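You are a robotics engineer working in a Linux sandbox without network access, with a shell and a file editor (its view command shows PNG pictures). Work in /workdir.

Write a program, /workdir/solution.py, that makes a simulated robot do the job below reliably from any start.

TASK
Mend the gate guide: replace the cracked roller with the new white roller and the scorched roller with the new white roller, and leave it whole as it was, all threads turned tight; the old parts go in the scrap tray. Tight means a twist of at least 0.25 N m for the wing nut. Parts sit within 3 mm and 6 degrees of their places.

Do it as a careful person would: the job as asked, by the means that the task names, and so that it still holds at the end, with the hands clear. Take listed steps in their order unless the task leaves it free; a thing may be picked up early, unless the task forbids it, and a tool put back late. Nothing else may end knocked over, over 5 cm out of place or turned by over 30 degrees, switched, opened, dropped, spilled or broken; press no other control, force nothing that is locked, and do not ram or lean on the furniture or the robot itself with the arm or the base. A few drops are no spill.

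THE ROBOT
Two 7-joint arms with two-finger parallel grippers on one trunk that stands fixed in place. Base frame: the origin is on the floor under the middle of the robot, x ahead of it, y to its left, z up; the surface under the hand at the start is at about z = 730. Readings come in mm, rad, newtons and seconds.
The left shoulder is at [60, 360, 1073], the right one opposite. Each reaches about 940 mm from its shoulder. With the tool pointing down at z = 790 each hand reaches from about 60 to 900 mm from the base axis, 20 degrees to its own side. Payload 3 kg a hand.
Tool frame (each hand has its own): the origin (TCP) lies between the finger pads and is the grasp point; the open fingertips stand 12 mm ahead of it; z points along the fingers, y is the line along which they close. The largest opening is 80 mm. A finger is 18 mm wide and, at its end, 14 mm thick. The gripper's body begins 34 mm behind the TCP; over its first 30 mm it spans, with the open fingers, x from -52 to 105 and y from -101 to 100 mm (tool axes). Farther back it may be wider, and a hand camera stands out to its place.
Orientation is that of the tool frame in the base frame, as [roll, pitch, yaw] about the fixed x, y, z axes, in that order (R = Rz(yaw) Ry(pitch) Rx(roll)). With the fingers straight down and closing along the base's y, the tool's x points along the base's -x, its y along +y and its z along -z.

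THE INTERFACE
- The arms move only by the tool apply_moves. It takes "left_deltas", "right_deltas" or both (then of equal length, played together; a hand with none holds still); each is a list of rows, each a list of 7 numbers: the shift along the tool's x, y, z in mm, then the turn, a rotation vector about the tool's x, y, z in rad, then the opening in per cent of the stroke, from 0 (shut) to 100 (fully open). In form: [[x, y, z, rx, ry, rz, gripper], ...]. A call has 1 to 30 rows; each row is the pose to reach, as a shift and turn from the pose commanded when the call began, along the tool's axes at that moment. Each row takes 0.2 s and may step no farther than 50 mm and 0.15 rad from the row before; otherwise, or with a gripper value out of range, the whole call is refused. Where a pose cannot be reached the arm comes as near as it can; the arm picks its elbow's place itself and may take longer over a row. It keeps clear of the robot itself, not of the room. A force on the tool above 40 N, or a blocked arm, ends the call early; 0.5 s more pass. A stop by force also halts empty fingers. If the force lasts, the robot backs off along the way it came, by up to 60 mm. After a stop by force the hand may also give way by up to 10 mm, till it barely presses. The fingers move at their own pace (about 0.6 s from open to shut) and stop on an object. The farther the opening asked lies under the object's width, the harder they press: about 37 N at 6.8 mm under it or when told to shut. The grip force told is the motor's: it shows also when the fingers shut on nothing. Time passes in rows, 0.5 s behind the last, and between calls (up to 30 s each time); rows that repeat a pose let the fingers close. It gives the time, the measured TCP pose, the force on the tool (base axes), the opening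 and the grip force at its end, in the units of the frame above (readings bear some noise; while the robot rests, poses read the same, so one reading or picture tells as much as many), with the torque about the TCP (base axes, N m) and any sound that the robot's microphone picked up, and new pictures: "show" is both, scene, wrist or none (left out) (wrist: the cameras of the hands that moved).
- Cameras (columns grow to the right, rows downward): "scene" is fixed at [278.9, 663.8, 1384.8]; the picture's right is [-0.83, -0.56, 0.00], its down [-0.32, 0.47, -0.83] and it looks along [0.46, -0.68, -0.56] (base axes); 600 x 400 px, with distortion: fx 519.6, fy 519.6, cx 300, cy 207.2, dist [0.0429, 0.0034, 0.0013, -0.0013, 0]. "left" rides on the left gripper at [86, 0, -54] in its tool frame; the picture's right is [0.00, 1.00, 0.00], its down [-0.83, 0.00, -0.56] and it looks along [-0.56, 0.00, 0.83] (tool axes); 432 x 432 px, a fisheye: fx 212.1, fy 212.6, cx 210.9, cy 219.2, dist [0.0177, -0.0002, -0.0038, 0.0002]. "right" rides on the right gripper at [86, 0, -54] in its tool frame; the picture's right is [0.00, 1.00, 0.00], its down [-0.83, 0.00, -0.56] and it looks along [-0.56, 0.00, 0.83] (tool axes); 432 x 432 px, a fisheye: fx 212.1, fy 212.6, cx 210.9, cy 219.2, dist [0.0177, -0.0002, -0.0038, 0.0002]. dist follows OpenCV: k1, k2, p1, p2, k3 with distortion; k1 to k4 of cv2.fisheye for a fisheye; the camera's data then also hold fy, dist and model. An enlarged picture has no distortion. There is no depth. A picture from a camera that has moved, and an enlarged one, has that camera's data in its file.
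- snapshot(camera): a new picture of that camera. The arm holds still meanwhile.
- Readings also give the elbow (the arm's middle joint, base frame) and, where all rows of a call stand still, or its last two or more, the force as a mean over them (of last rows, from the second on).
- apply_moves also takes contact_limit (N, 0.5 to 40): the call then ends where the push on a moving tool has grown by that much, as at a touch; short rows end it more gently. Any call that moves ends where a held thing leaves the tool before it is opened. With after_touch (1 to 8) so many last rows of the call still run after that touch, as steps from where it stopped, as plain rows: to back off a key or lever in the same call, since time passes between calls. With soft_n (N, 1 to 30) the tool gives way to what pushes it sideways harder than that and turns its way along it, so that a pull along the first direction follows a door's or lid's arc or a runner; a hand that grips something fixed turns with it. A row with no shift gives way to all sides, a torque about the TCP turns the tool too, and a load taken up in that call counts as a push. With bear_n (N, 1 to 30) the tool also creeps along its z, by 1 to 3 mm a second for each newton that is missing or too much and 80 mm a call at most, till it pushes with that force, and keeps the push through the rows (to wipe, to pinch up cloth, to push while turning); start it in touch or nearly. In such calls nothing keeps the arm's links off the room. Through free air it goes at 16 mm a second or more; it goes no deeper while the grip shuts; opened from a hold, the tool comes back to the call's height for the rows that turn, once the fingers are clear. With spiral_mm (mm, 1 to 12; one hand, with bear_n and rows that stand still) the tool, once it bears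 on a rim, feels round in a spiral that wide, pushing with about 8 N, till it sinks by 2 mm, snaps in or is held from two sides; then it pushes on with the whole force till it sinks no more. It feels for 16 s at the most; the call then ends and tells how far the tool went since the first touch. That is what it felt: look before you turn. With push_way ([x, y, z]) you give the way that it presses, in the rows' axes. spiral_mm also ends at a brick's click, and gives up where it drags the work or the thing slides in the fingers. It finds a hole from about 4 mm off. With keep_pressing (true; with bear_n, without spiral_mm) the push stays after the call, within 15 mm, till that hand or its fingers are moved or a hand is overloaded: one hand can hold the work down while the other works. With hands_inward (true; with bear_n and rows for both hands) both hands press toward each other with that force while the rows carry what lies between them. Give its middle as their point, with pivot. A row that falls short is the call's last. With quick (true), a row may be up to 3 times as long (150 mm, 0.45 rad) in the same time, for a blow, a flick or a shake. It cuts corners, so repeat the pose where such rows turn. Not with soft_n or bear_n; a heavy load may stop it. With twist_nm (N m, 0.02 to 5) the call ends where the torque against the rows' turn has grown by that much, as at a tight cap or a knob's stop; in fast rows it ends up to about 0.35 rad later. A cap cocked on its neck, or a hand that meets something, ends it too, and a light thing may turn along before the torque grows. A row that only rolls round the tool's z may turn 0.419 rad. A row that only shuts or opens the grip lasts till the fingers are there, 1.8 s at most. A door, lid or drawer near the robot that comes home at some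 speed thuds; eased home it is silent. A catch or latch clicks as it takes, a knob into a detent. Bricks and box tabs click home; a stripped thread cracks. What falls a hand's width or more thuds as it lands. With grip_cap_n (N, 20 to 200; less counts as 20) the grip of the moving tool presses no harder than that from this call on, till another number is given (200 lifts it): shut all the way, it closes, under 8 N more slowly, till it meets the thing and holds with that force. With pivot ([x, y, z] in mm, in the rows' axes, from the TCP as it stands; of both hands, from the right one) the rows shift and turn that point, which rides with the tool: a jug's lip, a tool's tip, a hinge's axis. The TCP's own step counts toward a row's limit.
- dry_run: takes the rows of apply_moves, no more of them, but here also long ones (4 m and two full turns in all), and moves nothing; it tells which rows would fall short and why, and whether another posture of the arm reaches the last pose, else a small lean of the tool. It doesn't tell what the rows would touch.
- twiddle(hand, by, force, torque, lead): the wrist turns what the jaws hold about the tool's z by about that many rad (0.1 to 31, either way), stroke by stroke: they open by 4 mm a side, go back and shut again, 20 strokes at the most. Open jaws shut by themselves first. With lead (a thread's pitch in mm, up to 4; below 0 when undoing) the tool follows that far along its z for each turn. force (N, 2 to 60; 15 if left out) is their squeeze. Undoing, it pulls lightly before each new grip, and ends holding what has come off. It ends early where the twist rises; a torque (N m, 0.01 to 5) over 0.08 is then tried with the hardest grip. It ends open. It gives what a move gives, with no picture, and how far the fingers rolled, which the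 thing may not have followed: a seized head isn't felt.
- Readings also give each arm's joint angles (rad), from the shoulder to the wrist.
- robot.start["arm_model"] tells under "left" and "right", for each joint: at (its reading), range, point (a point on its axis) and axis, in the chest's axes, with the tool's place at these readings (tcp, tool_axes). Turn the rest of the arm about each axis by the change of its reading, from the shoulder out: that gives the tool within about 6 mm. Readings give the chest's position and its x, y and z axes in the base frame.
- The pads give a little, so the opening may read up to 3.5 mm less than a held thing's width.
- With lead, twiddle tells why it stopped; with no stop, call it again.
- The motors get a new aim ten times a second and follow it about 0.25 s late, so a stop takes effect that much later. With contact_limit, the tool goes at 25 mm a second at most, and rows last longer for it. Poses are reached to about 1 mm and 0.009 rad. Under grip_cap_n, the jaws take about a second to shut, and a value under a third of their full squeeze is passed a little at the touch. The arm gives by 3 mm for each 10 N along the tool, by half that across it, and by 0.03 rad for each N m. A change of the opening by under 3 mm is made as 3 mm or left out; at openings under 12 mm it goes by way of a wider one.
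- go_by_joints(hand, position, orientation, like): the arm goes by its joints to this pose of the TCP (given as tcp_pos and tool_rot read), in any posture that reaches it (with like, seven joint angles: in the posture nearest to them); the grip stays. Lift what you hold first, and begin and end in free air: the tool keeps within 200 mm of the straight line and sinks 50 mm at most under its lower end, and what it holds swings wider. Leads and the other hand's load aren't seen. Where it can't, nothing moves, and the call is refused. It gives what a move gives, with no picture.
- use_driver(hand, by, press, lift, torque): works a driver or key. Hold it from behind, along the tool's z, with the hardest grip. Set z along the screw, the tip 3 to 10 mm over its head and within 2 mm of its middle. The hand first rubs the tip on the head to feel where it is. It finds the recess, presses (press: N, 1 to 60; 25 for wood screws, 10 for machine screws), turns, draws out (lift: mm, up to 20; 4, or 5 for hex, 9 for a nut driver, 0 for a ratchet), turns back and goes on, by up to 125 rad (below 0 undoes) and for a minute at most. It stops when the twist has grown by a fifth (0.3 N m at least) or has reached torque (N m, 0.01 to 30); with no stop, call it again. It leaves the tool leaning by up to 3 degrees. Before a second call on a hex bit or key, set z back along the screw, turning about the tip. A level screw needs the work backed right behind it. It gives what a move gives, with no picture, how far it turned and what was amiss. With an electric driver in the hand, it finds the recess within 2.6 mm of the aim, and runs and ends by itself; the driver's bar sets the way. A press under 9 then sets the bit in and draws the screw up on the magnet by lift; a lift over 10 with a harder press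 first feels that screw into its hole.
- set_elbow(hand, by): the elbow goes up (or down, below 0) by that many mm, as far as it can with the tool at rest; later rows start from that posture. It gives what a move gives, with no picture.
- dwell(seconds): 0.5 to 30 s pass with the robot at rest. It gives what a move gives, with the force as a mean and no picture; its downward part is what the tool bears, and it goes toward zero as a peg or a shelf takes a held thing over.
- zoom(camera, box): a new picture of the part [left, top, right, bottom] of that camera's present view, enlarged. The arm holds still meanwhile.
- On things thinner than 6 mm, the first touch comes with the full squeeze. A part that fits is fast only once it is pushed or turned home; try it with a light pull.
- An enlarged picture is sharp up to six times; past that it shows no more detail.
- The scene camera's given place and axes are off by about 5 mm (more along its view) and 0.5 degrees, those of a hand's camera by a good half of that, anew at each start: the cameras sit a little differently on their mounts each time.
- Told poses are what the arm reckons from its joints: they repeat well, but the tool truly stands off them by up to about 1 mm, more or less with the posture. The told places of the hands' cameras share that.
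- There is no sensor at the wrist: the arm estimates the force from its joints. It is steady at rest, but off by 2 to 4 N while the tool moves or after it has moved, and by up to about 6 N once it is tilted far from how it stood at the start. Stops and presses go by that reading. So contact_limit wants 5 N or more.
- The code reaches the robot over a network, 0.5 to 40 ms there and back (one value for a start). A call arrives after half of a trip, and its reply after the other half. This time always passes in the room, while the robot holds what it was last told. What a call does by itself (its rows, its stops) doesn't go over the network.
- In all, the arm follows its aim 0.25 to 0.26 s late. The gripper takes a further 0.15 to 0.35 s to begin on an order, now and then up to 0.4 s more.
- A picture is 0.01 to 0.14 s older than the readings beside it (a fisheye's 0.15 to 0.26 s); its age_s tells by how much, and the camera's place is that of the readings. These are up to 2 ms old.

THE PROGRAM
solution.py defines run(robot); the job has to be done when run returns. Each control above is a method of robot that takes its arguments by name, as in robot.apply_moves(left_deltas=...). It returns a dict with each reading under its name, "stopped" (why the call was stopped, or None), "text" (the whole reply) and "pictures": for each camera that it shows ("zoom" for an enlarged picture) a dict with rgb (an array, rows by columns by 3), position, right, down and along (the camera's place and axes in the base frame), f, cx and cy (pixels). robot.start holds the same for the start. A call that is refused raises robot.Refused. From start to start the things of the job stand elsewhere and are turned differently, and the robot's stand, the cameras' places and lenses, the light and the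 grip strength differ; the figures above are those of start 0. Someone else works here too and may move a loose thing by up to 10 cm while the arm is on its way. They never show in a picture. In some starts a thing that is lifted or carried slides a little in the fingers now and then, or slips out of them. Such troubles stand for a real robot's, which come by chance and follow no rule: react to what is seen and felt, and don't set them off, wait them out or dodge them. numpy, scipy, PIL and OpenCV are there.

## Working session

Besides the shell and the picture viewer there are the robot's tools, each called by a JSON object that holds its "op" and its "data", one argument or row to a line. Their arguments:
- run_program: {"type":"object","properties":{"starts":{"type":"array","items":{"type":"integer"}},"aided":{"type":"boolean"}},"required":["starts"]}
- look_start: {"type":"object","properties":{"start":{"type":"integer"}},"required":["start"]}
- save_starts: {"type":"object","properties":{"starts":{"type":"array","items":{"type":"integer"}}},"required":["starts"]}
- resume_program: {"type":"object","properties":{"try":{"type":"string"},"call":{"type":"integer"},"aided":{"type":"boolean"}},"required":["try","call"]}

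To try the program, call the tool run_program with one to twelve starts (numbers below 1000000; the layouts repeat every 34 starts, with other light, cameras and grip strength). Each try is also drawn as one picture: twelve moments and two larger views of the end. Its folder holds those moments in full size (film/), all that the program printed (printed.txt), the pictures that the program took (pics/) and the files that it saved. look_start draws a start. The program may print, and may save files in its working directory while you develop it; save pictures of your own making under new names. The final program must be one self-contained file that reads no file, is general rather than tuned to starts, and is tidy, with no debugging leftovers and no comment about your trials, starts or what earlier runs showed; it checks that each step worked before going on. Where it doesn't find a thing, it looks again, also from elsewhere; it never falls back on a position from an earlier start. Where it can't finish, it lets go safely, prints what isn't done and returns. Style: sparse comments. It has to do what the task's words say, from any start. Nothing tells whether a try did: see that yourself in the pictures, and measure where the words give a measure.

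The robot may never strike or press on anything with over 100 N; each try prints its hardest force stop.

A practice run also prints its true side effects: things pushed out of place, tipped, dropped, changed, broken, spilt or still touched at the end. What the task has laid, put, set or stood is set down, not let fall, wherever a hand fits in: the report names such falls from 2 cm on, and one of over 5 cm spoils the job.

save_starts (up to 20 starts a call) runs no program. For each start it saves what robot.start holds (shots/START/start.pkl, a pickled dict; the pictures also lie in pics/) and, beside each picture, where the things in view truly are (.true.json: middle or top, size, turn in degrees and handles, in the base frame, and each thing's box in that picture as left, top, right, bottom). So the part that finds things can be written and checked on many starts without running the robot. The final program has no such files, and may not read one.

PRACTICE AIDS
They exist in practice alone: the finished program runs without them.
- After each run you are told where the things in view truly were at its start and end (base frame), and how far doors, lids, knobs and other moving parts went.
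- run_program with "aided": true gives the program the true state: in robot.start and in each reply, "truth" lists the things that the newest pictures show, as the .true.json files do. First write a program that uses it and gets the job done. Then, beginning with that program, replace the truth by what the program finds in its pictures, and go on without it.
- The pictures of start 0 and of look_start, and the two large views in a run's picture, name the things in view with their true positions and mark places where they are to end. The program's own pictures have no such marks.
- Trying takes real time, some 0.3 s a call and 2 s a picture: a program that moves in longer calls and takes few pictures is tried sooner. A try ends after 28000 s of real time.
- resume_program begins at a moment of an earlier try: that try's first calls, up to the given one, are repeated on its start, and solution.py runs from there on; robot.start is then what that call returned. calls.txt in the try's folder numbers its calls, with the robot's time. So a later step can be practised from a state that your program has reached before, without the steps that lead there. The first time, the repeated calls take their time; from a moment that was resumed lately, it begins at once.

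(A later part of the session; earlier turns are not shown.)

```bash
        if self.move(goal.raised(pause_at), step=5, contact_limit=8):
            lag = np.clip(goal.p - self.pose.p, -2, 2) * [1, 1, 0]
            way = self.line(self.aim.shifted(lag), goal.shifted(lag), 2.6 if pause_at < 25 else 4)
            self.play(way + way[-1:], contact_limit=7)
        return self.pose.p[2] - goal.p[2]

    def grip(self, opening):
        self.play([(self.aim, opening)] * 2)

    def look(self, target=None, radius=0.0):
        """The whole fisheye picture, or an enlarged one of a ball round the target."""
        if not self.settled:
            self.play([(self.aim, self.opening)])
            self.settled = True
        if target is None:
            picture = self.robot.snapshot(camera=self.name)["pictures"][self.name]
        else:
            local = (self.pose @ self.mount).inv() @ target
            half = np.clip(self.lens["f"] * np.arctan(1.1 * radius / norm(local)), 36, 135)
            centre = np.clip(project(self.lens, local), half, np.array(self.lens["rgb"].shape[1::-1]) - half - 1)
            window = [int(v) for v in (*(centre - half), *(centre + half))]
            picture = self.robot.zoom(camera=self.name, box=window)["pictures"]["zoom"]
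        return View(self, picture, self.width)

    def find_own_fingers(self):
        """First estimate of how the camera sits on its mount."""
        view = self.look(self.pose.p, 62)
        shape = fingers(view.opening)
        shifts = np.vstack([grid([0, 0, z], 11, 1.5) for z in np.arange(-12, 12.1, 1.5)])
        _, seen = best_fit([view], shape, search([view], shape, [view.tool], shifts, 1.5), [3, 3, 3, 0, 0, 0], 1.2)
        self.mount = seen.inv() @ view.camera
        return view

E
cat > src/e_job.py <<'E'

# ---------------------------------------------------------------- the job

SEEN = 0.5
FORK, FORK_CLEAR, FORK_LAG = 25.0, 60.0, 0.77
TIGHT = 0.55


def turns(count, span=2 * PI):
    return np.arange(count) * span / count


def is_white(tint):
    return (tint.min(-1) > 0.25) & (tint[..., 2] - tint[..., 1] > -0.06) & (tint[..., 2] - tint[..., 0] < 0.7)


class Job:
    def __init__(self, robot):
        self.robot = robot
        self.hands = [Hand(robot, "left"), Hand(robot, "right")]
        self.things = []
        self.board = self.bracket = self.tray = self.bar = None
        self.nuts, self.old, self.new = [], [], []

    # ---- finding things

    def nearest_hand(self, p):
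        return min(self.hands, key=lambda hand: norm(p - hand.shoulder))

    def on_board(self, points, margin=0.0):
        return (np.abs((self.board.inv() @ points)[..., :2]) < BOARD_HALF - margin).all(-1)

    def tints(self, view, points):
        """Colours relative to the board's, which takes out the camera's cast and exposure."""
        board = view.colours(self.board @ grid([0, 0, 0], BOARD_HALF - 10, 8))
        board = board[np.isfinite(board[:, 0])]
        return view.colours(points) - (np.median(board, 0) if len(board) else np.nan)

    def overview(self, x, y, z):
        views = []
        for hand in self.hands:
            self.travel(hand, Pose([x, y * hand.side, z], tool_axes(0, 0.3)), alone=False)
            views.append(hand.look())
            views[-1].mask_hand()
        return views

    def find_coloured(self, views, kind, probes, test, count=1):
        """Poses of things of a kind on the board, sought where the probe points show their colour."""
        spots = self.board @ grid([0, 0, 0], BOARD_HALF - 15, 5)
        share = np.max([test(self.tints(view, spots[:, None] + probes)).mean(1) for view in views], 0)
        postures = [Pose().turned(self.board.yaw - a) for a in (turns(36, PI) if kind.period else [0])]
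        free = np.all([share > 0.3] + [thing.gap_to(spots) > 20 for thing in self.things], 0)
        found = []
        while len(found) < count and free.any():
            poses = search(views, kind.shape, postures, spots[free], 5)
            fits = [best_fit([view], kind.shape, poses, [6, 6, 0, 0, 0, 0.1 * kind.period], 4) for view in views]
            score, pose = max(fits, key=lambda f: f[0])
            if score < 0.3:
                break
            found.append(pose)
            free &= norm(spots - pose.p) > 50
        return found

    def survey(self):
        for station in ((590, 190, 1060), (520, 300, 1120), (660, 170, 1020)):
            views = self.overview(*station)
            postures = [Pose().turned(a) for a in np.arange(-0.35, 0.36, 0.025)]
            poses = search(views, BOARD, postures, grid([730, 0, BOARD_TOP], (200, 330), 10), 10)
            self.board = best_fit(views, BOARD, poses, [10, 10, 0, 0, 0, 0.03], 8)[1]
            self.things = []
            for kind, name, z, test in ((Bracket, "bracket", BASE_TOP, lambda t: t[..., 2] - t[..., 0] > 0.7),
                                        (Tray, "scrap tray", TRAY_FLOOR, lambda t: t[..., 0] - t[..., 1] > 0.35)):
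                self.things += [kind(name, pose) for pose in self.find_coloured(views, kind, grid([0, 0, z], 36, 12), test)]
            self.things += [Roller("white roller", pose)
                            for pose in self.find_coloured(views, Roller, grid([0, 0, 35], 10, 10), is_white, 2)]
            if len(self.things) == 4:
                break
        else:
            raise Trouble("found only: " + ", ".join(thing.name for thing in self.things))
        self.bracket, self.tray, *self.new = self.things
        self.bar = Bar("bridge bar", None, Pose([0, 0, BAR_SEAT]))
        self.nuts = [Nut("wing nut", None, Pose([x, 0, NUT_SEAT])) for x in POST_X]
        self.old = [Roller("old roller", None, Pose([x, 0, ROLLER_SEAT])) for x in POST_X]
        for part in (self.bar, *self.nuts, *self.old):
            part.pose = self.bracket.pose @ part.seat
            self.things.append(part)
        for hand in sorted(self.hands, key=lambda hand: norm(self.bracket.pose.p - hand.shoulder)):
            self.calibrate(hand)

    def viewpoint(self, hand, target, height, heading=0.0):
        """A pose over the target, or as near to that as the arm gets, with the camera turned to it."""
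        bearing = hand.bearing(target)
        for back in range(10, 700, 10):
            p = at_height(target - back * np.array([np.cos(bearing), np.sin(bearing), 0]), BOARD_TOP + height)
            tool = Pose(p, tool_axes(bearing, min(0.7, np.arctan2(back - 10, height))) @ rot(z=-heading))
            if hand.stretch(tool) < EASY_STRETCH - 15:
                break
        return tool

    def calibrate(self, hand):
        """Fits the camera's seat on the hand and the bracket's pose together, from the fingers and three views."""
        views = []
        for heading in (-1.2 * hand.side, 0, 1.2 * hand.side):
            self.travel(hand, self.viewpoint(hand, self.bracket.middle, 175, heading))
            views.append(hand.look(self.bracket.middle, 115))
        own = hand.find_own_fingers()
        shape = self.mounted_shape(self.bar) + BRACKET + BAR.moved(self.bar.seat)
        for view in views:
            view.mask_hand()
        postures = [self.bracket.pose.turned(a) for a in np.arange(-0.12, 0.13, 0.03)]
        score, pose = best_fit(views, shape, search(views, shape, postures, grid([0, 0, 0], 18, 3), 3, keep=2), [3, 3, 1, 0, 0, 0.03], 2.5)
        if score < SEEN:
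            raise Trouble("the guide does not look as it should")
        mount = hand.mount
        terms = [(v, shape, lambda x, v=v: (v.tool @ nudged(mount, x[:6])).inv() @ nudged(pose, x[6:]), None) for v in views]
        terms.append((own, fingers(own.opening), lambda x: nudged(mount, x[:6]).inv(), None))
        x = fit_edges(terms, [1, 1, 1, 0.005, 0.005, 0.005, 2, 2, 1, 1e-6, 1e-6, 0.02], (1.5, 1.0, 0.6, 0.6))
        hand.mount = nudged(mount, x[:6])
        self.set_bracket(nudged(pose, x[6:]))
        hand.floor = self.bracket.pose.p[2]

    def mounted_shape(self, but=None):
        """The parts on the bracket, in its frame, as things that hide edges."""
        back = self.bracket.pose.inv()
        return sum((t.shape.blank().moved(back @ t.pose) for t in self.things[2:] if t.mounted and t is not but), Shape())

    def set_bracket(self, pose):
        change = pose @ self.bracket.pose.inv()
        for thing in [self.bracket] + [part for part in self.things[2:] if part.mounted]:
            thing.pose = change @ thing.pose

    def cover(self, view, but):
        """All that may hide the thing from this view."""
        hand = view.hand
        shape = fingers(view.opening).blank().moved(view.tool)
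        for thing in self.things:
            if thing is not but and thing is not self.tray:
                shape += thing.shape.blank().moved(view.tool @ hand.load_pose if thing is hand.load else thing.pose)
        return shape

    def sight_bracket(self, hand):
        view = hand.look(self.bracket.pose @ [0, 0, 35], 110)
        cover, pose = self.cover(view, self.bracket), self.bracket.pose
        score, found = best_fit([view], BRACKET, [Pose(at_height(pose.p, hand.floor), pose.R)], [1.5, 1.5, 0, 0, 0, 0.02], 2, cover)
        if score < SEEN:
            poses = search([view], BRACKET, [pose.turned(a) for a in np.arange(-0.3, 0.31, 0.03)], grid([0, 0, 0], 30, 3), 3, cover)
            score, found = best_fit([view], BRACKET, poses, [3, 3, 0, 0, 0, 0.03], 2.5, cover)
        if score >= SEEN:
            self.set_bracket(found)

    def sight(self, hand, part):
        """Looks closely where the part should be. True if it is there; its pose is then brought up to date."""
        view = hand.look(part.middle, part.radius + 14)
        cover = self.cover(view, part)
        yaws = {Nut: turns(18, PI) - PI / 2, Bar: np.arange(-0.12, 0.13, 0.03), Roller: [0]}[type(part)]
        if part.mounted:
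            start = Pose(self.bracket.pose @ part.seat.p, rot(z=part.pose.yaw))
            spots = np.vstack([grid([0, 0, z], 1.5, 1.5) for z in np.arange(0, 16, 1.5)])
            spread = [0.5, 0.5, 2, 0.02, 0.02, 0.05 * part.period]
        else:
            start, spots = part.pose, grid([0, 0, 0], 16, 2)
            spread = [2, 2, 0.1, 0, 0, 0.05 * part.period]
        poses = search([view], part.shape, [start.turned(a) for a in yaws], spots, 2, cover, 3)
        score, pose = best_fit([view], part.shape, poses, spread, 1.5, cover)
        if score >= SEEN:
            part.pose = pose
        return score >= SEEN

    def sight_load(self, hand):
        """Measures how the part sits in the fingers. False if it is gone."""
        part, held = hand.load, hand.load_pose
        view = hand.look(hand.pose @ (held @ (part.height / 2 * UP)), part.radius + 8)
        cover = fingers(view.opening).blank().moved(view.tool)
        spins = np.arange(-0.6, 0.7, 0.15) if isinstance(part, Nut) else [0]
        postures = [view.tool @ Pose(R=rot(y=a)) @ held @ Pose(R=rot(z=b)) for a in np.arange(-0.48, 0.5, 0.08) for b in spins]
        slides = grid([0, 0, 0], 16, 2)[:, [0, 2, 1]] @ view.tool.R.T
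        fits = []
        for pose in [view.tool @ held] + search([view], part.shape, postures, slides, 2, cover, 3):
            local = view.tool.inv() @ pose
            x = fit_edges([(view, part.shape, lambda x: hand.mount.inv() @ nudged(Pose(), x) @ local, cover)],
                          [1.5, 1, 1.5, 0.02, 0.05, 0.1 if isinstance(part, Nut) else 0.01], (2.5, 1.5, 1.0, 0.5, 0.4))
            local = nudged(Pose(), x) @ local
            fits.append((view.score(part.shape, view.tool @ local, cover) + (0 if fits else 0.03), local))
        score, local = max(fits, key=lambda f: f[0])
        if score >= SEEN - 0.1:
            hand.load_pose = local
        return score >= SEEN - 0.1

    def ground(self, hand, spots):
        """The spots brought to the height of what lies under them."""
        z = np.where(self.on_board(spots), 0, -BOARD_THICK)
        z = np.where(self.tray.gap_to(spots) == 0, TRAY_FLOOR, np.where(self.bracket.gap_to(spots) == 0, BASE_TOP, z))
        return np.column_stack([spots[:, :2], hand.floor + z])

    def hunt(self, part):
        """Seeks a part that is not where it was, first near there and then all over the board."""
        last, part.mounted = part.middle, False
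        part.pose = Pose(at_height(last, 0), part.pose.R)
        stations = [(last, 0), (last, 1.2), (last, -1.2)]
        stations += sorted(((self.board @ [x, y, 0], 0) for x in (-170, 100) for y in (-330, -110, 110, 330)), key=lambda s: norm(s[0] - last))
        for centre, heading in stations:
            hand = self.nearest_hand(centre)
            self.travel(hand, self.viewpoint(hand, centre, 210, heading))
            view = hand.look(at_height(centre, BOARD_TOP), 150)
            view.mask_hand()
            spots = self.ground(hand, grid(centre, 150, 3))
            spots = spots[np.all([t.gap_to(spots) > 8 for t in self.things[2:] if t is not part], 0)]
            postures = [Pose().turned(a) for a in {Nut: turns(12, PI), Bar: turns(60, PI), Roller: [0]}[type(part)]]
            score, pose = best_fit([view], part.shape, search([view], part.shape, postures, spots, 3, keep=6),
                                   [3, 3, 0, 0, 0, 0.05 * part.period], 2.5)
            if score > 0.4:
                lost, part.pose = part.pose, pose.turned(-PI * round(wrap(pose.yaw - part.pose.yaw) / PI))
                hand = self.nearest_hand(part.middle)
                self.travel(hand, self.viewpoint(hand, part.middle, 140))
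                if self.sight(hand, part):
                    return
                part.pose = lost
        raise Trouble(f"the {part.name} is nowhere to be seen")

    # ---- planning

    def obstacles(self, but=None):
        """Points on all things, and on the card that leans behind the board."""
        card = np.array([(BOARD_HALF[0] + 22 + 0.7 * z, y, z) for y in range(-430, 431, 20) for z in range(0, 261, 20)], float)
        return np.vstack([self.board @ card] + [t.pose @ t.shape.edges[::2, :3] for t in self.things if t is not but])

    @staticmethod
    def clearance(tool, boxes, points):
        local = tool.inv() @ points
        local = local[(np.abs(local[:, :2]) < 135).all(1) & (local[:, 2] < boxes[:, 1, 2].max() + 30)]
        return np.maximum(boxes[:, None, 0] - local, local - boxes[:, None, 1]).max(-1).min(initial=30)

    def effort(self, hand, tool, opening, obstacles):
        """How awkward a pose is for this hand; infinite if it can't be had."""
        stretch = hand.stretch(tool)
        heading = hand.attitude(tool)[2] - hand.bearing(tool.p)
        if stretch > FULL_STRETCH or abs(heading + hand.side * PI / 4) > 2.6:
            return np.inf
        room = self.clearance(tool, hand_boxes(opening), obstacles)
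        lowest = (tool @ np.array([(x, y * w, z) for y in (-1, 1) for x, w, z in ((108, 20, -42), (24, 101, -34), (-24, 101, -34))]))[:, 2].min()
        if room < 2.5 or lowest < BOARD_TOP + 6:
            return np.inf
        return 0.3 * abs(heading) + max(0, stretch - 675) / 25 + max(0, 14 - room) / 5

    def grasps(self, hand, part, pose, any_yaw=False):
        """For each way of holding the part at this pose: the least effort, and the tool's pose for it."""
        point, obstacles, best = pose @ (part.grip_height * UP), self.obstacles(part), {}
        round_part = any_yaw or not part.period
        for k, heading in enumerate(hand.bearing(point) + turns(24) if round_part else pose.yaw + turns(2)):
            for pitch in (0, 0.07, 0.14, 0.21, 0.28, 0.35, 0.45, 0.55, 0.62, -0.2, -0.4, -0.6, -0.8):
                tool, lean = Pose(point, tool_axes(heading, pitch)), 0
                if not round_part:
                    tool, lean = hand.lean_into_reach(tool, point)
                cost = self.effort(hand, tool, part.width + 22, obstacles) + 2.5 * abs(pitch) + 25 * lean
                key = pitch, k if isinstance(part, Bar) else 0
                if cost < best.get(key, (np.inf,))[0]:
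                    best[key] = cost, tool
        return best

    def parking(self, part, near):
        """Free places on the board, the best first."""
        spots = self.board @ grid([0, 0, 0], BOARD_HALF - 40, 20)
        ranked = []
        for turn in (0, PI / 4, -PI / 4, PI / 2) if isinstance(part, Bar) else (0,):
            R = rot(z=part.pose.yaw + turn)
            marks = spots[:, None] + np.outer([-1, 0, 1], R[:, 0]) * (part.half[0] - 25)
            room = np.min([t.gap_to(marks).min(1) for t in self.things if t is not part], 0) - 25
            reach = np.min([norm((spots - hand.shoulder)[:, :2]) for hand in self.hands], 0)
            cost = norm((spots - near)[:, :2]) + 5 * np.maximum(0, 60 - room) + 3 * np.maximum(0, reach - 720) + 40 * abs(turn)
            ranked += [(cost[k], Pose(spots[k], R)) for k in np.flatnonzero((room > 20) & self.on_board(marks, 40).all(1))]
        places = []
        for _, pose in sorted(ranked, key=lambda r: r[0]):
            if len(places) < 6 and all(norm(pose.p - other.p) > 45 for other in places):
                places.append(pose)
        return places

    def tray_places(self, part):
        places = [self.tray.pose @ Pose([x, y, TRAY_FLOOR]) for y in (0, -18, 18) for x in (-41, 41)]
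        return [place for place in places if all(t.gap_to(place.p) > 30 for t in self.things[2:] if t is not part)]

    def plan(self, part, places, hands=None):
        """The easiest hand and grasp that take the part to one of the places: (hand, tool, place), or None."""
        options = []
        for hand in hands or self.hands:
            picks = self.grasps(hand, part, part.pose)
            for rank, place in enumerate(places if picks else []):
                puts = self.grasps(hand, part, place, isinstance(part, Nut))
                options += [(picks[k][0] + puts[k][0] + 0.25 * rank, hand, picks[k][1], place) for k in picks if k in puts]
        return min(options, key=lambda o: o[0])[1:] if options else None

    # ---- moving things

    def travel(self, hand, goal, alone=True):
        """Up, across and down to the goal, clear of all things, with the other hand out of the way."""
        for other in self.hands:
            if alone and other is not hand and norm(other.aim.p - other.home.p) > 10:
                self.travel(other, other.home, alone=False)
        start, obstacles, part = hand.aim, self.obstacles(hand.load), hand.load
        if norm((goal.p - start.p)[:2]) < 8 and norm(rotvec(start.R.T @ goal.R)) < 0.1:
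            return hand.move(goal, settle=True)
        for z in np.arange(min(start.p[2], goal.p[2]), max(start.p[2], goal.p[2], BOARD_TOP + 260) + 10, 10):
            a, b = (Pose(at_height(end.p, max(z, end.p[2])), end.R) for end in (start, goal))
            way = [pose for pose, _ in hand.line(a, b, 10)]
            room = min(self.clearance(pose, hand_boxes(hand.width), obstacles) for pose in way)
            if part:
                bounds = np.array([[(-part.half[0], -part.half[1], 0), (*part.half, part.height)]])
                room = min(room, *(self.clearance(pose @ hand.load_pose, bounds, obstacles) for pose in way))
            if room > 14:
                break
        a, b = (hand.lean_into_reach(end, end.p, FULL_STRETCH + 4)[0] for end in (a, b))
        return hand.move(a, b, goal, step=32 if part else 42, settle=True)

    def holds(self, hand):
        return abs(hand.width - hand.load.width) < 4

    def let_go(self, hand):
        part = hand.load
        part.pose, hand.load = hand.pose @ hand.load_pose, None
        hand.grip(part.width + 22)
        hand.move(hand.aim.raised(self.headroom(part)), step=20, settle=True)

    def headroom(self, part):
        """How far over its grip the fingertips are well clear of the part, and of the stud in it."""
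        return 62.0 if isinstance(part, Roller) and self.bracket.gap_to(part.middle) == 0 else 42.0

    def pick(self, hand, part, tool):
        hand.opening = part.width + 22
        hand.move(tool.raised(self.headroom(part) - 10))
        if hand.lower(tool, 8) > 3:
            hand.move(tool.raised(self.headroom(part)), step=20)
            return False
        hand.grip(0)
        hand.load, hand.load_pose = part, hand.pose.inv() @ part.pose
        rise = self.bracket.pose.p[2] + STUD_TOP - part.pose.p[2] + 8 if part.mounted else 0
        if not self.holds(hand) or not hand.move(hand.aim.raised(rise), step=4, contact_limit=12):
            self.let_go(hand)
            return False
        part.mounted = False
        hand.move(hand.aim.raised(15 if rise else 40), step=20)
        return True

    def placing(self, hand, place):
        """The tool's pose that puts the load on the place."""
        part, obstacles, options = hand.load, self.obstacles(hand.load), []
        now = (hand.aim @ hand.load_pose).yaw - place.yaw
        for turn in [0] if isinstance(part, Bar) else now + turns(24):
            tool, lean = hand.lean_into_reach(place.turned(turn) @ hand.load_pose.inv(), place.p)
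            there = norm((tool.p - hand.aim.p)[:2]) < 25 and turn == now
            options.append((self.effort(hand, tool, part.width + 22, obstacles) + 25 * lean - there, tool))
        cost, tool = min(options, key=lambda o: o[0])
        return tool if np.isfinite(cost) else None

    def put(self, hand, place, seat=None):
        """Carries the load to a place, or onto the bracket's posts if a seat is given, and lets go."""
        part = hand.load
        entry = STUD_TOP - seat.p[2] if seat else 0
        for attempt in range(6):
            place = self.bracket.pose @ seat if seat else Pose(self.ground(hand, place.p[None])[0], place.R)
            tool = self.placing(hand, place)
            if tool is None or attempt == 4 and seat:
                seat, entry, place = None, 0, self.parking(part, hand.aim.p)[attempt % 4]
                continue
            over = tool.raised(entry + 18 if seat else 36)
            if seat and isinstance(part, Bar) and attempt == 0:
                aside = self.bracket.pose.R[:, 1] * np.sign(self.bracket.pose.R[:, 1] @ (hand.shoulder - tool.p))
                self.travel(hand, over.shifted(45 * aside))
                self.sight_bracket(hand)
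            self.travel(hand, over)
            if not self.holds(hand):
                break
            if seat and not isinstance(part, Bar):
                self.sight_bracket(hand)
            self.sight_load(hand)
            better = self.placing(hand, self.bracket.pose @ seat if seat else place)
            if better is None or norm(better.p - tool.p) > 6 or norm(rotvec(better.R.T @ tool.R)) > 0.1:
                continue
            hand.move(better.raised(entry + 14))
            short = hand.lower(better.raised(0.5), entry + 4)
            if not self.holds(hand):
                break
            if short < 2.5:
                part.mounted = seat is not None
                self.let_go(hand)
                return True
            hand.move(over, step=10)
        self.let_go(hand)
        return False

    def bring(self, part, places, arrived, seat=None):
        """Moves the part until it is seen to have arrived, by way of the board where one hand can't do it."""
        for _ in range(12):
            between = np.array([600, 0, BOARD_TOP])
            plan = self.plan(part, places())
            final = plan is not None
            plan = plan or self.plan(part, self.parking(part, between))
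            if plan is None:
                raise Trouble(f"no hand can take the {part.name}")
            hand, tool, place = plan
            hand.opening = STROKE
            self.travel(hand, tool.raised(self.headroom(part)))
            if part.mounted:
                self.sight_bracket(hand)
            if not self.sight(hand, part):
                self.hunt(part)
                continue
            plan = self.plan(part, [place], [hand])
            if plan is None or norm(plan[1].p - tool.p) > 10:
                continue
            self.travel(hand, plan[1].raised(self.headroom(part)))
            if not self.pick(hand, part, plan[1]):
                continue
            if not (self.put(hand, place, seat if final else None) and self.sight(hand, part)):
                self.hunt(part)
            if arrived():
                return
        raise Trouble(f"the {part.name} could not be moved to its place")

    def lay_aside(self, part):
        self.bring(part, lambda: self.parking(part, part.middle), lambda: not part.mounted)

    def scrap(self, part):
        self.bring(part, lambda: self.tray_places(part), lambda: self.tray.gap_to(part.middle) == 0)

    def rise_of(self, part):
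        return (self.bracket.pose.inv() @ part.pose.p)[2] - part.seat.p[2]

    def mount(self, part, above=0.0):
        seat = part.seat.raised(above)
        self.bring(part, lambda: [self.bracket.pose @ seat],
                   lambda: part.mounted and self.rise_of(part) < above + 2.5 and part.pose.tilt < 0.08, seat)

    # ---- the wing nuts: the fingers stand round the hub like a fork and push the wings, half a turn at a time

    def fork(self, hand, nut, rise, heading):
        axis = self.bracket.pose @ nut.seat.raised(rise).p
        upright = Pose(axis + 18 * UP, tool_axes(hand.bearing(axis) + heading))
        tool, lean = hand.lean_into_reach(upright, upright.p, EASY_STRETCH)
        return tool.raised(max(-2, 35 * lean - 2 - rise))

    def swing(self, hand, by, climb=0.0, step=0.41):
        """Waypoints that roll the tool, counter-clockwise as seen from above."""
        count = int(np.ceil(abs(by) / step))
        return [(Pose(hand.aim.p - t * climb * hand.aim.R[:, 2], hand.aim.R @ rot(z=-t * by)), hand.opening)
                for t in np.arange(1, count + 1) / max(count, 1)]

    def fork_heading(self, hand):
        return hand.attitude(hand.aim)[2] - hand.bearing(hand.aim.p)

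    def regrip(self, hand, by):
        hand.opening = FORK_CLEAR
        way = self.swing(hand, by)
        hand.play([(hand.aim, FORK_CLEAR)] + way + [(way[-1][0], FORK)])

    def sight_nut(self, hand, nut):
        hand.opening = FORK_CLEAR
        self.travel(hand, self.fork(hand, nut, 0, wrap(nut.pose.yaw - hand.bearing(nut.pose.p), PI)).raised(46))
        self.sight_bracket(hand)
        return self.sight(hand, nut)

    def engage(self, hand, nut):
        if not self.sight_nut(hand, nut):
            return False
        tool = self.fork(hand, nut, self.rise_of(nut), wrap(nut.pose.yaw - hand.bearing(nut.pose.p), PI))
        hand.opening = FORK + 12
        hand.move(tool.raised(30))
        if hand.lower(tool, 8) > 3:
            hand.move(tool.raised(40))
            return False
        hand.grip(FORK)
        return True

    def disengage(self, hand):
        hand.grip(FORK + 16)
        hand.move(hand.aim.raised(40), step=20)

    def unscrew(self, nut):
        hand = self.nearest_hand(nut.middle)
        for _ in range(4):
            if not self.engage(hand, nut):
                continue
            left = THREAD_LENGTH - self.rise_of(nut)
            hand.play(self.swing(hand, PI / 2 - self.fork_heading(hand), step=0.15))
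            for stroke in range(int(np.ceil(2 * left / THREAD_PITCH)) + 1):
                self.regrip(hand, -PI)
                climb = float(np.clip(left, 0, THREAD_PITCH / 2))
                hand.play(self.swing(hand, PI, climb, 0.41 if stroke else 0.2))
                left -= climb
            self.regrip(hand, -PI)
            hand.play(self.swing(hand, PI / 2 + FORK_LAG))
            self.disengage(hand)
            nut.pose = Pose(nut.pose.p, rot(z=hand.bearing(nut.pose.p)))
            if self.sight_nut(hand, nut) and self.rise_of(nut) > THREAD_LENGTH - 1.5:
                return
        raise Trouble("a wing nut does not come undone")

    def pull_tight(self, hand, slack):
        """Turns on in small steps, reading the twist at rest. True once it is surely tight."""
        twists = []
        for _ in range(12):
            hand.play(self.swing(hand, -0.03))
            twists.append(hand.twist - slack)
            if len(twists) > 1 and min(twists[-2:]) > TIGHT - 0.1 and np.mean(twists[-2:]) > TIGHT:
                return True
            if len(twists) > 4 and np.mean(twists[-3:]) < 0.2:
                break
        return False

    def run_down(self, hand, nut):
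        left, slack = self.rise_of(nut), [hand.twist]
        for _ in range(int(2 * left / THREAD_PITCH) + 6):
            by = min(-PI / 2 - self.fork_heading(hand), -0.01)
            sink = float(np.clip(left, 0, -by * THREAD_PITCH / (2 * PI)))
            if hand.play(self.swing(hand, by, -sink, 0.41 if left > 2.2 else 0.11), twist_nm=0.45):
                left -= sink
                self.regrip(hand, PI)
                slack.append(hand.twist)
            elif self.pull_tight(hand, np.median(slack)):
                return True
        return False

    def screw_on(self, nut):
        hand = self.nearest_hand(self.bracket.pose @ nut.seat.p)
        self.mount(nut, THREAD_LENGTH)
        for _ in range(5):
            if not self.engage(hand, nut):
                continue
            tight = self.run_down(hand, nut)
            nut.pose = Pose(nut.pose.p, rot(z=hand.attitude(hand.aim)[2] + FORK_LAG))
            hand.play(self.swing(hand, 0.3))
            self.disengage(hand)
            if self.sight_nut(hand, nut) and tight and self.rise_of(nut) < 1.5:
                return
        raise Trouble("a wing nut does not come tight")

    # ---- the whole

    def steps(self):
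        yield "find the parts", self.survey
        for nut in self.nuts:
            yield "undo a wing nut", lambda: self.unscrew(nut)
            yield "lay a wing nut aside", lambda: self.lay_aside(nut)
        yield "lay the bar aside", lambda: self.lay_aside(self.bar)
        for old in self.old:
            yield "scrap an old roller", lambda: self.scrap(old)
        for new, old in zip(sorted(self.new, key=lambda t: -t.pose.p[1]), self.old):
            new.seat = old.seat
            yield "fit a white roller", lambda: self.mount(new)
        yield "fit the bar", lambda: self.mount(self.bar)
        for nut in self.nuts:
            yield "screw a wing nut tight", lambda: self.screw_on(nut)


def run(robot):
    job = Job(robot)
    try:
        for name, step in job.steps():
            step()
        print("done")
    except Trouble as trouble:
        print("not done:", name, trouble)
    for hand in job.hands:
        job.travel(hand, hand.home, alone=False)
E
cat > dev/hooks.py <<'E'


# ======== development hooks
import pickle, time, traceback, io
_S = dict(t=0, calls=0, truth=[], views=[], job=None, ev=[])
np.set_printoptions(precision=1, suppress=True, linewidth=250)
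def log(*a):
    with open('log.txt', 'a') as f: print(f"{_S['calls']:4d} {_S['t']:6.1f}", *a, file=f)
class Proxy:
    def __init__(s, r): s._r = r; s.start = r.start; s.Refused = r.Refused; _S['truth'] = r.start.get('truth', [])
    def __getattr__(s, n):
        def f(**kw):
            rep = getattr(s._r, n)(**kw); _S['calls'] += 1; _S['t'] = rep.get('time_s', _S['t'])
            if rep.get('pictures'): _S['truth'] = rep.get('truth', [])
            odd = [l for l in rep['text'].split('\n') if not l.startswith(('left_', 'right_', 'chest', 'time_s', 'left joints', 'right joints')) and 'it has an f' not in l and 'every row' not in l]
            if odd and n != 'snapshot': log('   !', n, ' | '.join(odd)[:230])
            return rep
        return f
def _true(name, mid):
    key = {'old roller': ('cracked roller', 'scorched roller'), 'bracket': ('guide bracket',)}.get(name, (name,))
    c = [t for t in _S['truth'] if t['name'] in key and 'centre' in t]
    return min(c, key=lambda t: norm(np.array(t['centre']) - mid)) if c else None
def _cmp(th, pose=None):
    pose = pose or th.pose; mid = pose @ (th.height / 2 * UP); t = _true(th.name, mid)
    s = f"{th.name} {mid} yaw {np.degrees(pose.yaw):.1f} tilt {np.degrees(pose.tilt):.1f}"
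    return s + (f" | ERR {mid - t['centre']} true yaw {t.get('yaw')} tilt {t.get('tilt')}" if t else '')
def _wrap(cls, name, after=None, before=None):
    f = getattr(cls, name)
    def g(*a, **k):
        if before: before(*a, **k)
        r = f(*a, **k)
        if after: after(r, *a, **k)
        return r
    setattr(cls, name, g)
def _P(p): return None if p is None else (p.p, p.R)
def _view(v, hand, *a, **k):
    j = _S['job']; pic = dict(v.lens); pic['rgb'] = cv2.imencode('.png', np.asarray(pic['rgb']))[1]
    _S['views'].append(dict(pic=pic, hand=hand.name, mount=_P(hand.mount), width=hand.width, call=_S['calls'], truth=_S['truth'], who=[f.name for f in traceback.extract_stack() if f.name not in ('g', '_view')][-3:],
        floor=getattr(hand, 'floor', None), board=_P(j.board), things=[(type(t).__name__, t.name, _P(t.pose), _P(getattr(t, 'seat', None)), getattr(t, 'mounted', False)) for t in j.things],
        load=j.things.index(hand.load) if hand.load else None, load_pose=_P(hand.load_pose), part=_S.get('part')))
_bf = best_fit
def best_fit(*a, **k):
    r = _bf(*a, **k); _S['score'] = r[0]; return r
def _v(): return f"v{len(_S['views']) - 1}"
def _part(j, h, p, *a, **k): _S['part'] = j.things.index(p)
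def _load(r, j, h):
    v = _S['view']; sc = v.score(h.load.shape, v.tool @ h.load_pose, fingers(v.opening).blank().moved(v.tool)); d = h.load_pose @ _S['held'].inv()
    log('  load', _v(), r, f"{sc:.2f} w {h.width} slid {d.p} {np.degrees(rotvec(d.R))}", _cmp(h.load, v.tool @ h.load_pose))
_wrap(Hand, 'look', lambda v, *a, **k: (_S.update(view=v), _view(v, *a, **k)))
_wrap(Job, 'sight', lambda r, j, h, p, *a, **k: log('  sight', _v(), h.name, r, f"{_S['score']:.2f}", 'M' if p.mounted else '-', _cmp(p)), _part)
_wrap(Job, 'sight_bracket', lambda r, j, h: log('  brack', _v(), h.name, f"{_S['score']:.2f}", _cmp(j.bracket)))
_wrap(Job, 'sight_load', _load, lambda j, h: _S.update(held=h.load_pose))
_wrap(Job, 'calibrate', lambda r, j, h: log('  calib', _v(), h.name, f"{_S['score']:.2f}", h.mount.p - MOUNT.p, np.degrees(rotvec(h.mount.R @ MOUNT.R.T)).round(2).tolist(), _cmp(j.bracket)),
      lambda j, h: [log('  found', _cmp(t)) for t in j.things[:4] if len(_S['views']) < 5])
_wrap(Job, 'hunt', lambda r, j, p, *a, **k: log('  HUNTED', _cmp(p)), lambda j, p, *a, **k: (_part(j, None, p), log('  HUNT', p.name)))
_wrap(Job, 'pick', lambda r, j, h, p, t, *a, **k: log('  pick', h.name, p.name, r, 'w', h.width, t.p, np.degrees(h.attitude(t)), f"stretch {h.stretch(t):.0f}"))
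_wrap(Job, 'put', lambda r, j, h, *a, **k: log('  put', r))
_wrap(Hand, 'lower', lambda r, h, g, *a, **k: log('  lower', f"short {r:.1f} off {h.pose.p - g.p} aim {h.aim.p - g.p} w {h.width} stretch {h.stretch(g):.0f}"))
_wrap(Job, 'pull_tight', lambda r, j, h, s: log('  tight', r, f"slack {s:.2f}", _S.pop('tw')), lambda *a: _S.update(tw=[]))
_wrap(Hand, 'read', lambda r, h, rep: _S.get('tw', []).append(h.twist))
_steps = Job.steps
def steps(self):
    _S['job'] = self
    for name, step in _steps(self):
        yield name, (lambda name=name, step=step: (log('STEP', name, f"cpu {time.process_time():.0f}"), step()))
Job.steps = steps
_run = run
def run(robot):
    try: _run(Proxy(robot))
    except Exception: log('CRASH', traceback.format_exc()); print('CRASH')
    finally: log('END', f"cpu {time.process_time():.0f}"); pickle.dump(_S['views'], open('views.pkl', 'wb'))
E
cat > build.sh <<'E'
#!/bin/bash
# build.sh dev|final
cd /workdir; cat src/[a-z]_*.py > solution.py
if [ "$1" != final ]; then cat dev/hooks.py $2 >> solution.py; fi
python3 -m py_compile solution.py; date
E
chmod +x build.sh; ./build.sh dev
cat > dev/t_survey.py <<'E'
import glob,time
for f in sorted(glob.glob('/workdir/src/[a-z]_*.py')): exec(compile(open(f).read(),f,'exec'))
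from truth import *
np.set_printoptions(precision=0,suppress=True,linewidth=200)
class R: pass
for s in range(34):
    r=R();r.start=start(s);j=Job(r);n=[0]
    def ov(*a):
        n[0]+=1
        if n[0]>1: raise Trouble('again')
        V=[View(h,r.start['pictures'][h.name],80) for h in j.hands]
        for v in V: v.mask_hand()
        return V
    j.overview=ov;j.calibrate=lambda h:None;t0=time.time()
    try: j.survey()
    except Trouble as e: print('TROUBLE',end=' ')
    T=things(s);o=[]
    for th in j.things[:4]:
        c=[t for t in T if th.name in t['name']];t=min(c,key=lambda t:norm(np.array(t.get('centre',t.get('top')))-th.middle))
        o.append(f"{th.name[:3]} {norm(np.array(t.get('centre',t.get('top')))[:2]-th.middle[:2]):.0f}"+(f"/{np.degrees(wrap(th.pose.yaw-np.radians(t['yaw']))):.0f}" if th.period else ''))
    b=[t for t in T if 'board' in t['name']]
    print(s,*o,f"board {norm(j.board.p[:2]-b[0]['centre'][:2]):.0f}" if b else '',f'{time.time()-t0:.0f}s',end=' ;; ' if s%2==0 else '\n')
E
PYTHONPATH=. python3 dev/t_survey.py
```

```text
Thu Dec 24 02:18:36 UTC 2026Traceback (most recent call last):
  File "/workdir/dev/t_survey.py", line 2, in <module>
    for f in sorted(glob.glob('/workdir/src/[a-z]_*.py')): exec(compile(open(f).read(),f,'exec'))
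                                                           ~~~~^^^^^^^^^^^^^^^^^^^^^^^^^^^^^^^^^^
  File "/workdir/src/a_geom.py", line 5, in <module>
    import cv2
ModuleNotFoundError: No module named 'cv2'
```

```bash
cd /workdir && ls && ls dev src && wc -l src/* dev/*.py && cat build.sh && cat src/a_geom.py src/b_shapes.py
```

```text
__pycache__
build.sh
dev
last.sh
mont.py
pics
runs
shots
solution.py
src
start0
truth.py
view
vis.py
dev:
cal.pkl
e1.py
e2.py
e3.py
e4.py
e5.py
e6.py
e7.py
e8.py
e9.py
hooks.py
lib0.py
lib1.py
m1.py
m2.py
m3.py
t_survey.py

src:
a_geom.py
b_shapes.py
c_vision.py
d_hand.py
e_job.py
  134 src/a_geom.py
   91 src/b_shapes.py
  184 src/c_vision.py
  138 src/d_hand.py
  562 src/e_job.py
   19 dev/e1.py
   20 dev/e2.py
   24 dev/e3.py
   22 dev/e4.py
   34 dev/e5.py
   27 dev/e6.py
    8 dev/e7.py
   12 dev/e8.py
   21 dev/e9.py
   71 dev/hooks.py
   68 dev/lib0.py
   28 dev/lib1.py
   18 dev/m1.py
   20 dev/m2.py
   18 dev/m3.py
   22 dev/t_survey.py
 1541 total
#!/bin/bash
# build.sh dev|final
cd /workdir; cat src/[a-z]_*.py > solution.py
if [ "$1" != final ]; then cat dev/hooks.py $2 >> solution.py; fi
python3 -m py_compile solution.py; date
"""Mends the gate guide: nuts off, bar off, old rollers to the tray, new rollers on, bar on, nuts tight.

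Things are found by fitting their edges to the hand cameras' pictures. Lengths are in mm, angles in rad.
"""
import cv2
import numpy as np
from scipy.spatial import ConvexHull
from scipy.spatial.transform import Rotation

PI = np.pi
UP = np.array([0.0, 0.0, 1.0])


# ---------------------------------------------------------------- geometry

def rot(x=0.0, y=0.0, z=0.0):
    return cv2.Rodrigues(np.array([x, y, z], float))[0]


def rotvec(R):
    return Rotation.from_matrix(R).as_rotvec()


def wrap(angle, period=2 * PI):
    return (angle + period / 2) % period - period / 2


def norm(v):
    return np.linalg.norm(v, axis=-1)


def at_height(p, z):
    return np.array([p[0], p[1], z], float)


class Pose:
    def __init__(self, p=(0, 0, 0), R=np.eye(3)):
        self.p, self.R = np.array(p, float), R

    def __matmul__(self, other):
        if isinstance(other, Pose):
            return Pose(self @ other.p, self.R @ other.R)
        return np.asarray(other) @ self.R.T + self.p

    def inv(self):
        return Pose(-self.R.T @ self.p, self.R.T)

    def shifted(self, by):
        return Pose(self.p + by, self.R)

    def raised(self, by):
        return self.shifted(by * UP)

    def turned(self, by):
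        return Pose(self.p, rot(z=by) @ self.R)

    @property
    def yaw(self):
        return np.arctan2(self.R[1, 0], self.R[0, 0])

    @property
    def tilt(self):
        return np.arccos(np.clip(self.R[2, 2], -1, 1))


class Shape:
    """Convex solids, and points on their edges. A row of `edges`: point, tangent, two face normals, is-a-crease."""

    def __init__(self, solids=(), edges=np.zeros((0, 13))):
        self.solids, self.edges = list(solids), edges

    def __add__(self, other):
        return Shape(self.solids + other.solids, np.vstack([self.edges, other.edges]))

    def moved(self, pose):
        solids = [(n @ pose.R.T, d - n @ pose.R.T @ pose.p) for n, d in self.solids]
        e = self.edges
        vectors = (e[:, 3:12].reshape(-1, 3) @ pose.R.T).reshape(-1, 9)
        return Shape(solids, np.hstack([pose @ e[:, :3], vectors, e[:, 12:]]))

    def blank(self):
        return Shape(self.solids)

    def hides(self, points, eye):
        hidden = np.zeros(len(points), bool)
        for n, d in self.solids:
            a, b = points @ n.T + d + 0.03, n @ eye + d + 0.03
            cut = a / np.where(a == b, 1e-9, a - b)
            enter = np.where(a > b, cut, 0).max(1, initial=0)
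            leave = np.where(a < b, cut, 1).min(1, initial=1)
            hidden |= enter < leave
        return hidden

    def outline(self, eye, most=None):
        e = self.edges
        to_eye = eye - e[:, :3]
        a, b = (to_eye * e[:, 6:9]).sum(1) > 0, (to_eye * e[:, 9:12]).sum(1) > 0
        e = e[(a != b) | (a & b & (e[:, 12] > 0))]
        if most and len(e) > most:
            e = e[np.linspace(0, len(e) - 1, most).astype(int)]
        e = e[~self.hides(e[:, :3], eye)]
        return e[:, :3], e[:, 3:6]


def hull(points, spacing=3.0, crease=0.9):
    points = np.array(points, float)
    h = ConvexHull(points)
    edges, due = [], 0.5
    for i, around in enumerate(h.neighbors):
        for k, j in enumerate(around):
            n, m = h.equations[i, :3], h.equations[j, :3]
            if j > i and n @ m < 0.9999:
                a, b = points[np.delete(h.simplices[i], k)]
                count, due = divmod(due + norm(b - a) / spacing, 1)
                edges += [[*(a + (b - a) * (s + 0.5) / count), *((b - a) / norm(b - a)), *n, *m, n @ m < np.cos(crease)]
                          for s in range(int(count))]
    planes = np.unique(h.equations.round(5), axis=0)
    return Shape([(planes[:, :3], planes[:, 3])], np.array(edges).reshape(-1, 13))


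def box(x, y, z, spacing=4.0):
    return hull([(a, b, c) for a in x for b in y for c in z], spacing)


def lathe(profile, spacing=2.5, sides=28):
    angles = np.arange(sides) * 2 * PI / sides
    return hull([(r * np.cos(a), r * np.sin(a), z) for r, z in profile for a in angles], spacing)


def ring(radius, z, facing=1, x=0.0, spacing=2.0):
    angles = np.arange(0, 2 * PI, spacing / radius)
    return Shape([], np.array([[x + radius * np.cos(a), radius * np.sin(a), z, -np.sin(a), np.cos(a), 0,
                                0, 0, facing, 0, 0, facing, 1] for a in angles]))


# ---------------------------------------------------------------- the things, each with its origin under its middle

BOARD_TOP, BOARD_THICK, BOARD_HALF = 742.0, 12.0, np.array([200.0, 430.0])
POST_X = (-52.0, 52.0)
BASE_TOP, ROLLER_SEAT, BAR_SEAT, NUT_SEAT, STUD_TOP = 21.3, 26.0, 80.0, 90.0, 104.0
THREAD_PITCH, THREAD_LENGTH = 1.5, 9.3
TRAY_FLOOR = 4.0

BOARD = box((-200, 200), (-430, 430), (-BOARD_THICK, 0), 12)
TRAY = hull([(a * x, b * y, z) for a in (-1, 1) for b in (-1, 1) for x, y, z in ((82, 62, 0), (84, 64, 28))], 6)
BRACKET = box((-95, 95), (-40, 40), (0, BASE_TOP))
BAR = box((-80, 80), (-16, 16), (0, 10), 3)
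for post_x in POST_X:
    BAR += ring(5.8, 10, x=post_x, spacing=1.2)
    for piece in ([(12, BASE_TOP), (12, 25.5)], [(8, 26), (8, 79), (6.8, 80)], [(4.7, 80), (4.7, 102), (3.9, STUD_TOP)]):
        BRACKET += lathe(piece).moved(Pose([post_x, 0, 0]))
ROLLER = lathe([(26, 0), (26, 6), (20, 8)]) + lathe([(20, 8), (20, 50), (18, 52)]) + ring(8.9, 52) + ring(8.9, 0, -1)
WING = [(9.5, 3.8), (19.8, 8.3), (24.4, 17.8), (23.8, 20.3), (22.3, 22.8), (20.5, 23.9), (18.6, 24), (16.9, 23.5),
        (12, 19.7), (7.3, 12)]
NUT = lathe([(11, 0), (9, 12)], 1.3) + ring(5.7, 12, spacing=1.0) + ring(5.7, 0, -1, spacing=1.0)
for wing_side in (-1, 1):
    NUT += hull([(wing_side * x, y, z) for x, z in WING for y in (-1.7, 1.7)], 1.6, 1.3)


def fingers(opening):
    pad = box((-9, 9), (0, 9.8), (-7.2, 7.9), 1.2) + box((-9, 9), (9.8, 14.5), (-7.2, 7.9), 1.2)
    link = hull([(x, y, z) for x in (-9.2, 9.2) for y, z in ((8, -7.3), (15, -7.3), (15, -24), (27, -24), (15, -36), (27, -36))])
    finger = (pad + link.blank()).moved(Pose([0, opening / 2, 0]))
    return finger + finger.moved(Pose(R=rot(z=PI))) + box((-22, 22), (-102, 102), (-90, -34)).blank()


def hand_boxes(opening):
    """Lower and upper corners of the fingers, the gripper's body, its camera and the wrist, in the tool's frame."""
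    y = opening / 2
    return np.array([[(-9, y, -8), (9, y + 15, 9)], [(-9, -y - 15, -8), (9, -y, 9)],
                     [(-10, y + 8, -34), (10, y + 27, -10)], [(-10, -y - 27, -34), (10, -y - 8, -10)],
                     [(-24, -101, -60), (24, 101, -34)], [(-34, -103, -100), (34, 103, -52)],
                     [(68, -20, -100), (108, 20, -42)], [(-62, -62, -260), (62, 62, -100)]], float)


class Thing:
    """What is known of one thing. `period` is the turn about its axis after which it looks the same."""
    shape, half, height, period = None, (0, 0), 0, PI

    def __init__(self, name, pose):
        self.name, self.pose = name, pose

    @property
    def middle(self):
        return self.pose @ (self.height / 2 * UP)

    @property
    def radius(self):
        return float(np.hypot(self.half[0], self.height / 2))

    def gap_to(self, points):
        """Level distance from its footprint."""
        if self.pose.tilt > 0.3 or not self.period:
            return norm(points[..., :2] - self.middle[:2]) - (self.radius if self.pose.tilt > 0.3 else self.half[0])
        return norm(np.maximum(np.abs((self.pose.inv() @ points)[..., :2]) - self.half, 0))


class Bracket(Thing):
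    shape, half, height = BRACKET, (95, 40), STUD_TOP


class Tray(Thing):
    shape, half, height = TRAY, (85, 65), 28.0


class Part(Thing):
    """A part of the guide. `seat` is its place in the bracket's frame; it is gripped across its y axis."""
    width, grip_height = 0, 0

    def __init__(self, name, pose, seat=None):
        super().__init__(name, pose)
        self.seat, self.mounted = seat, seat is not None


class Roller(Part):
    shape, half, height, period, width, grip_height = ROLLER, (26, 26), 52.0, 0, 39.5, 48.0


class Bar(Part):
    shape, half, height, width, grip_height = BAR, (80, 16), 10.0, 31.8, 13.0


class Nut(Part):
    shape, half, height, width, grip_height = NUT, (25, 11), 24.0, 19.5, 14.0
```

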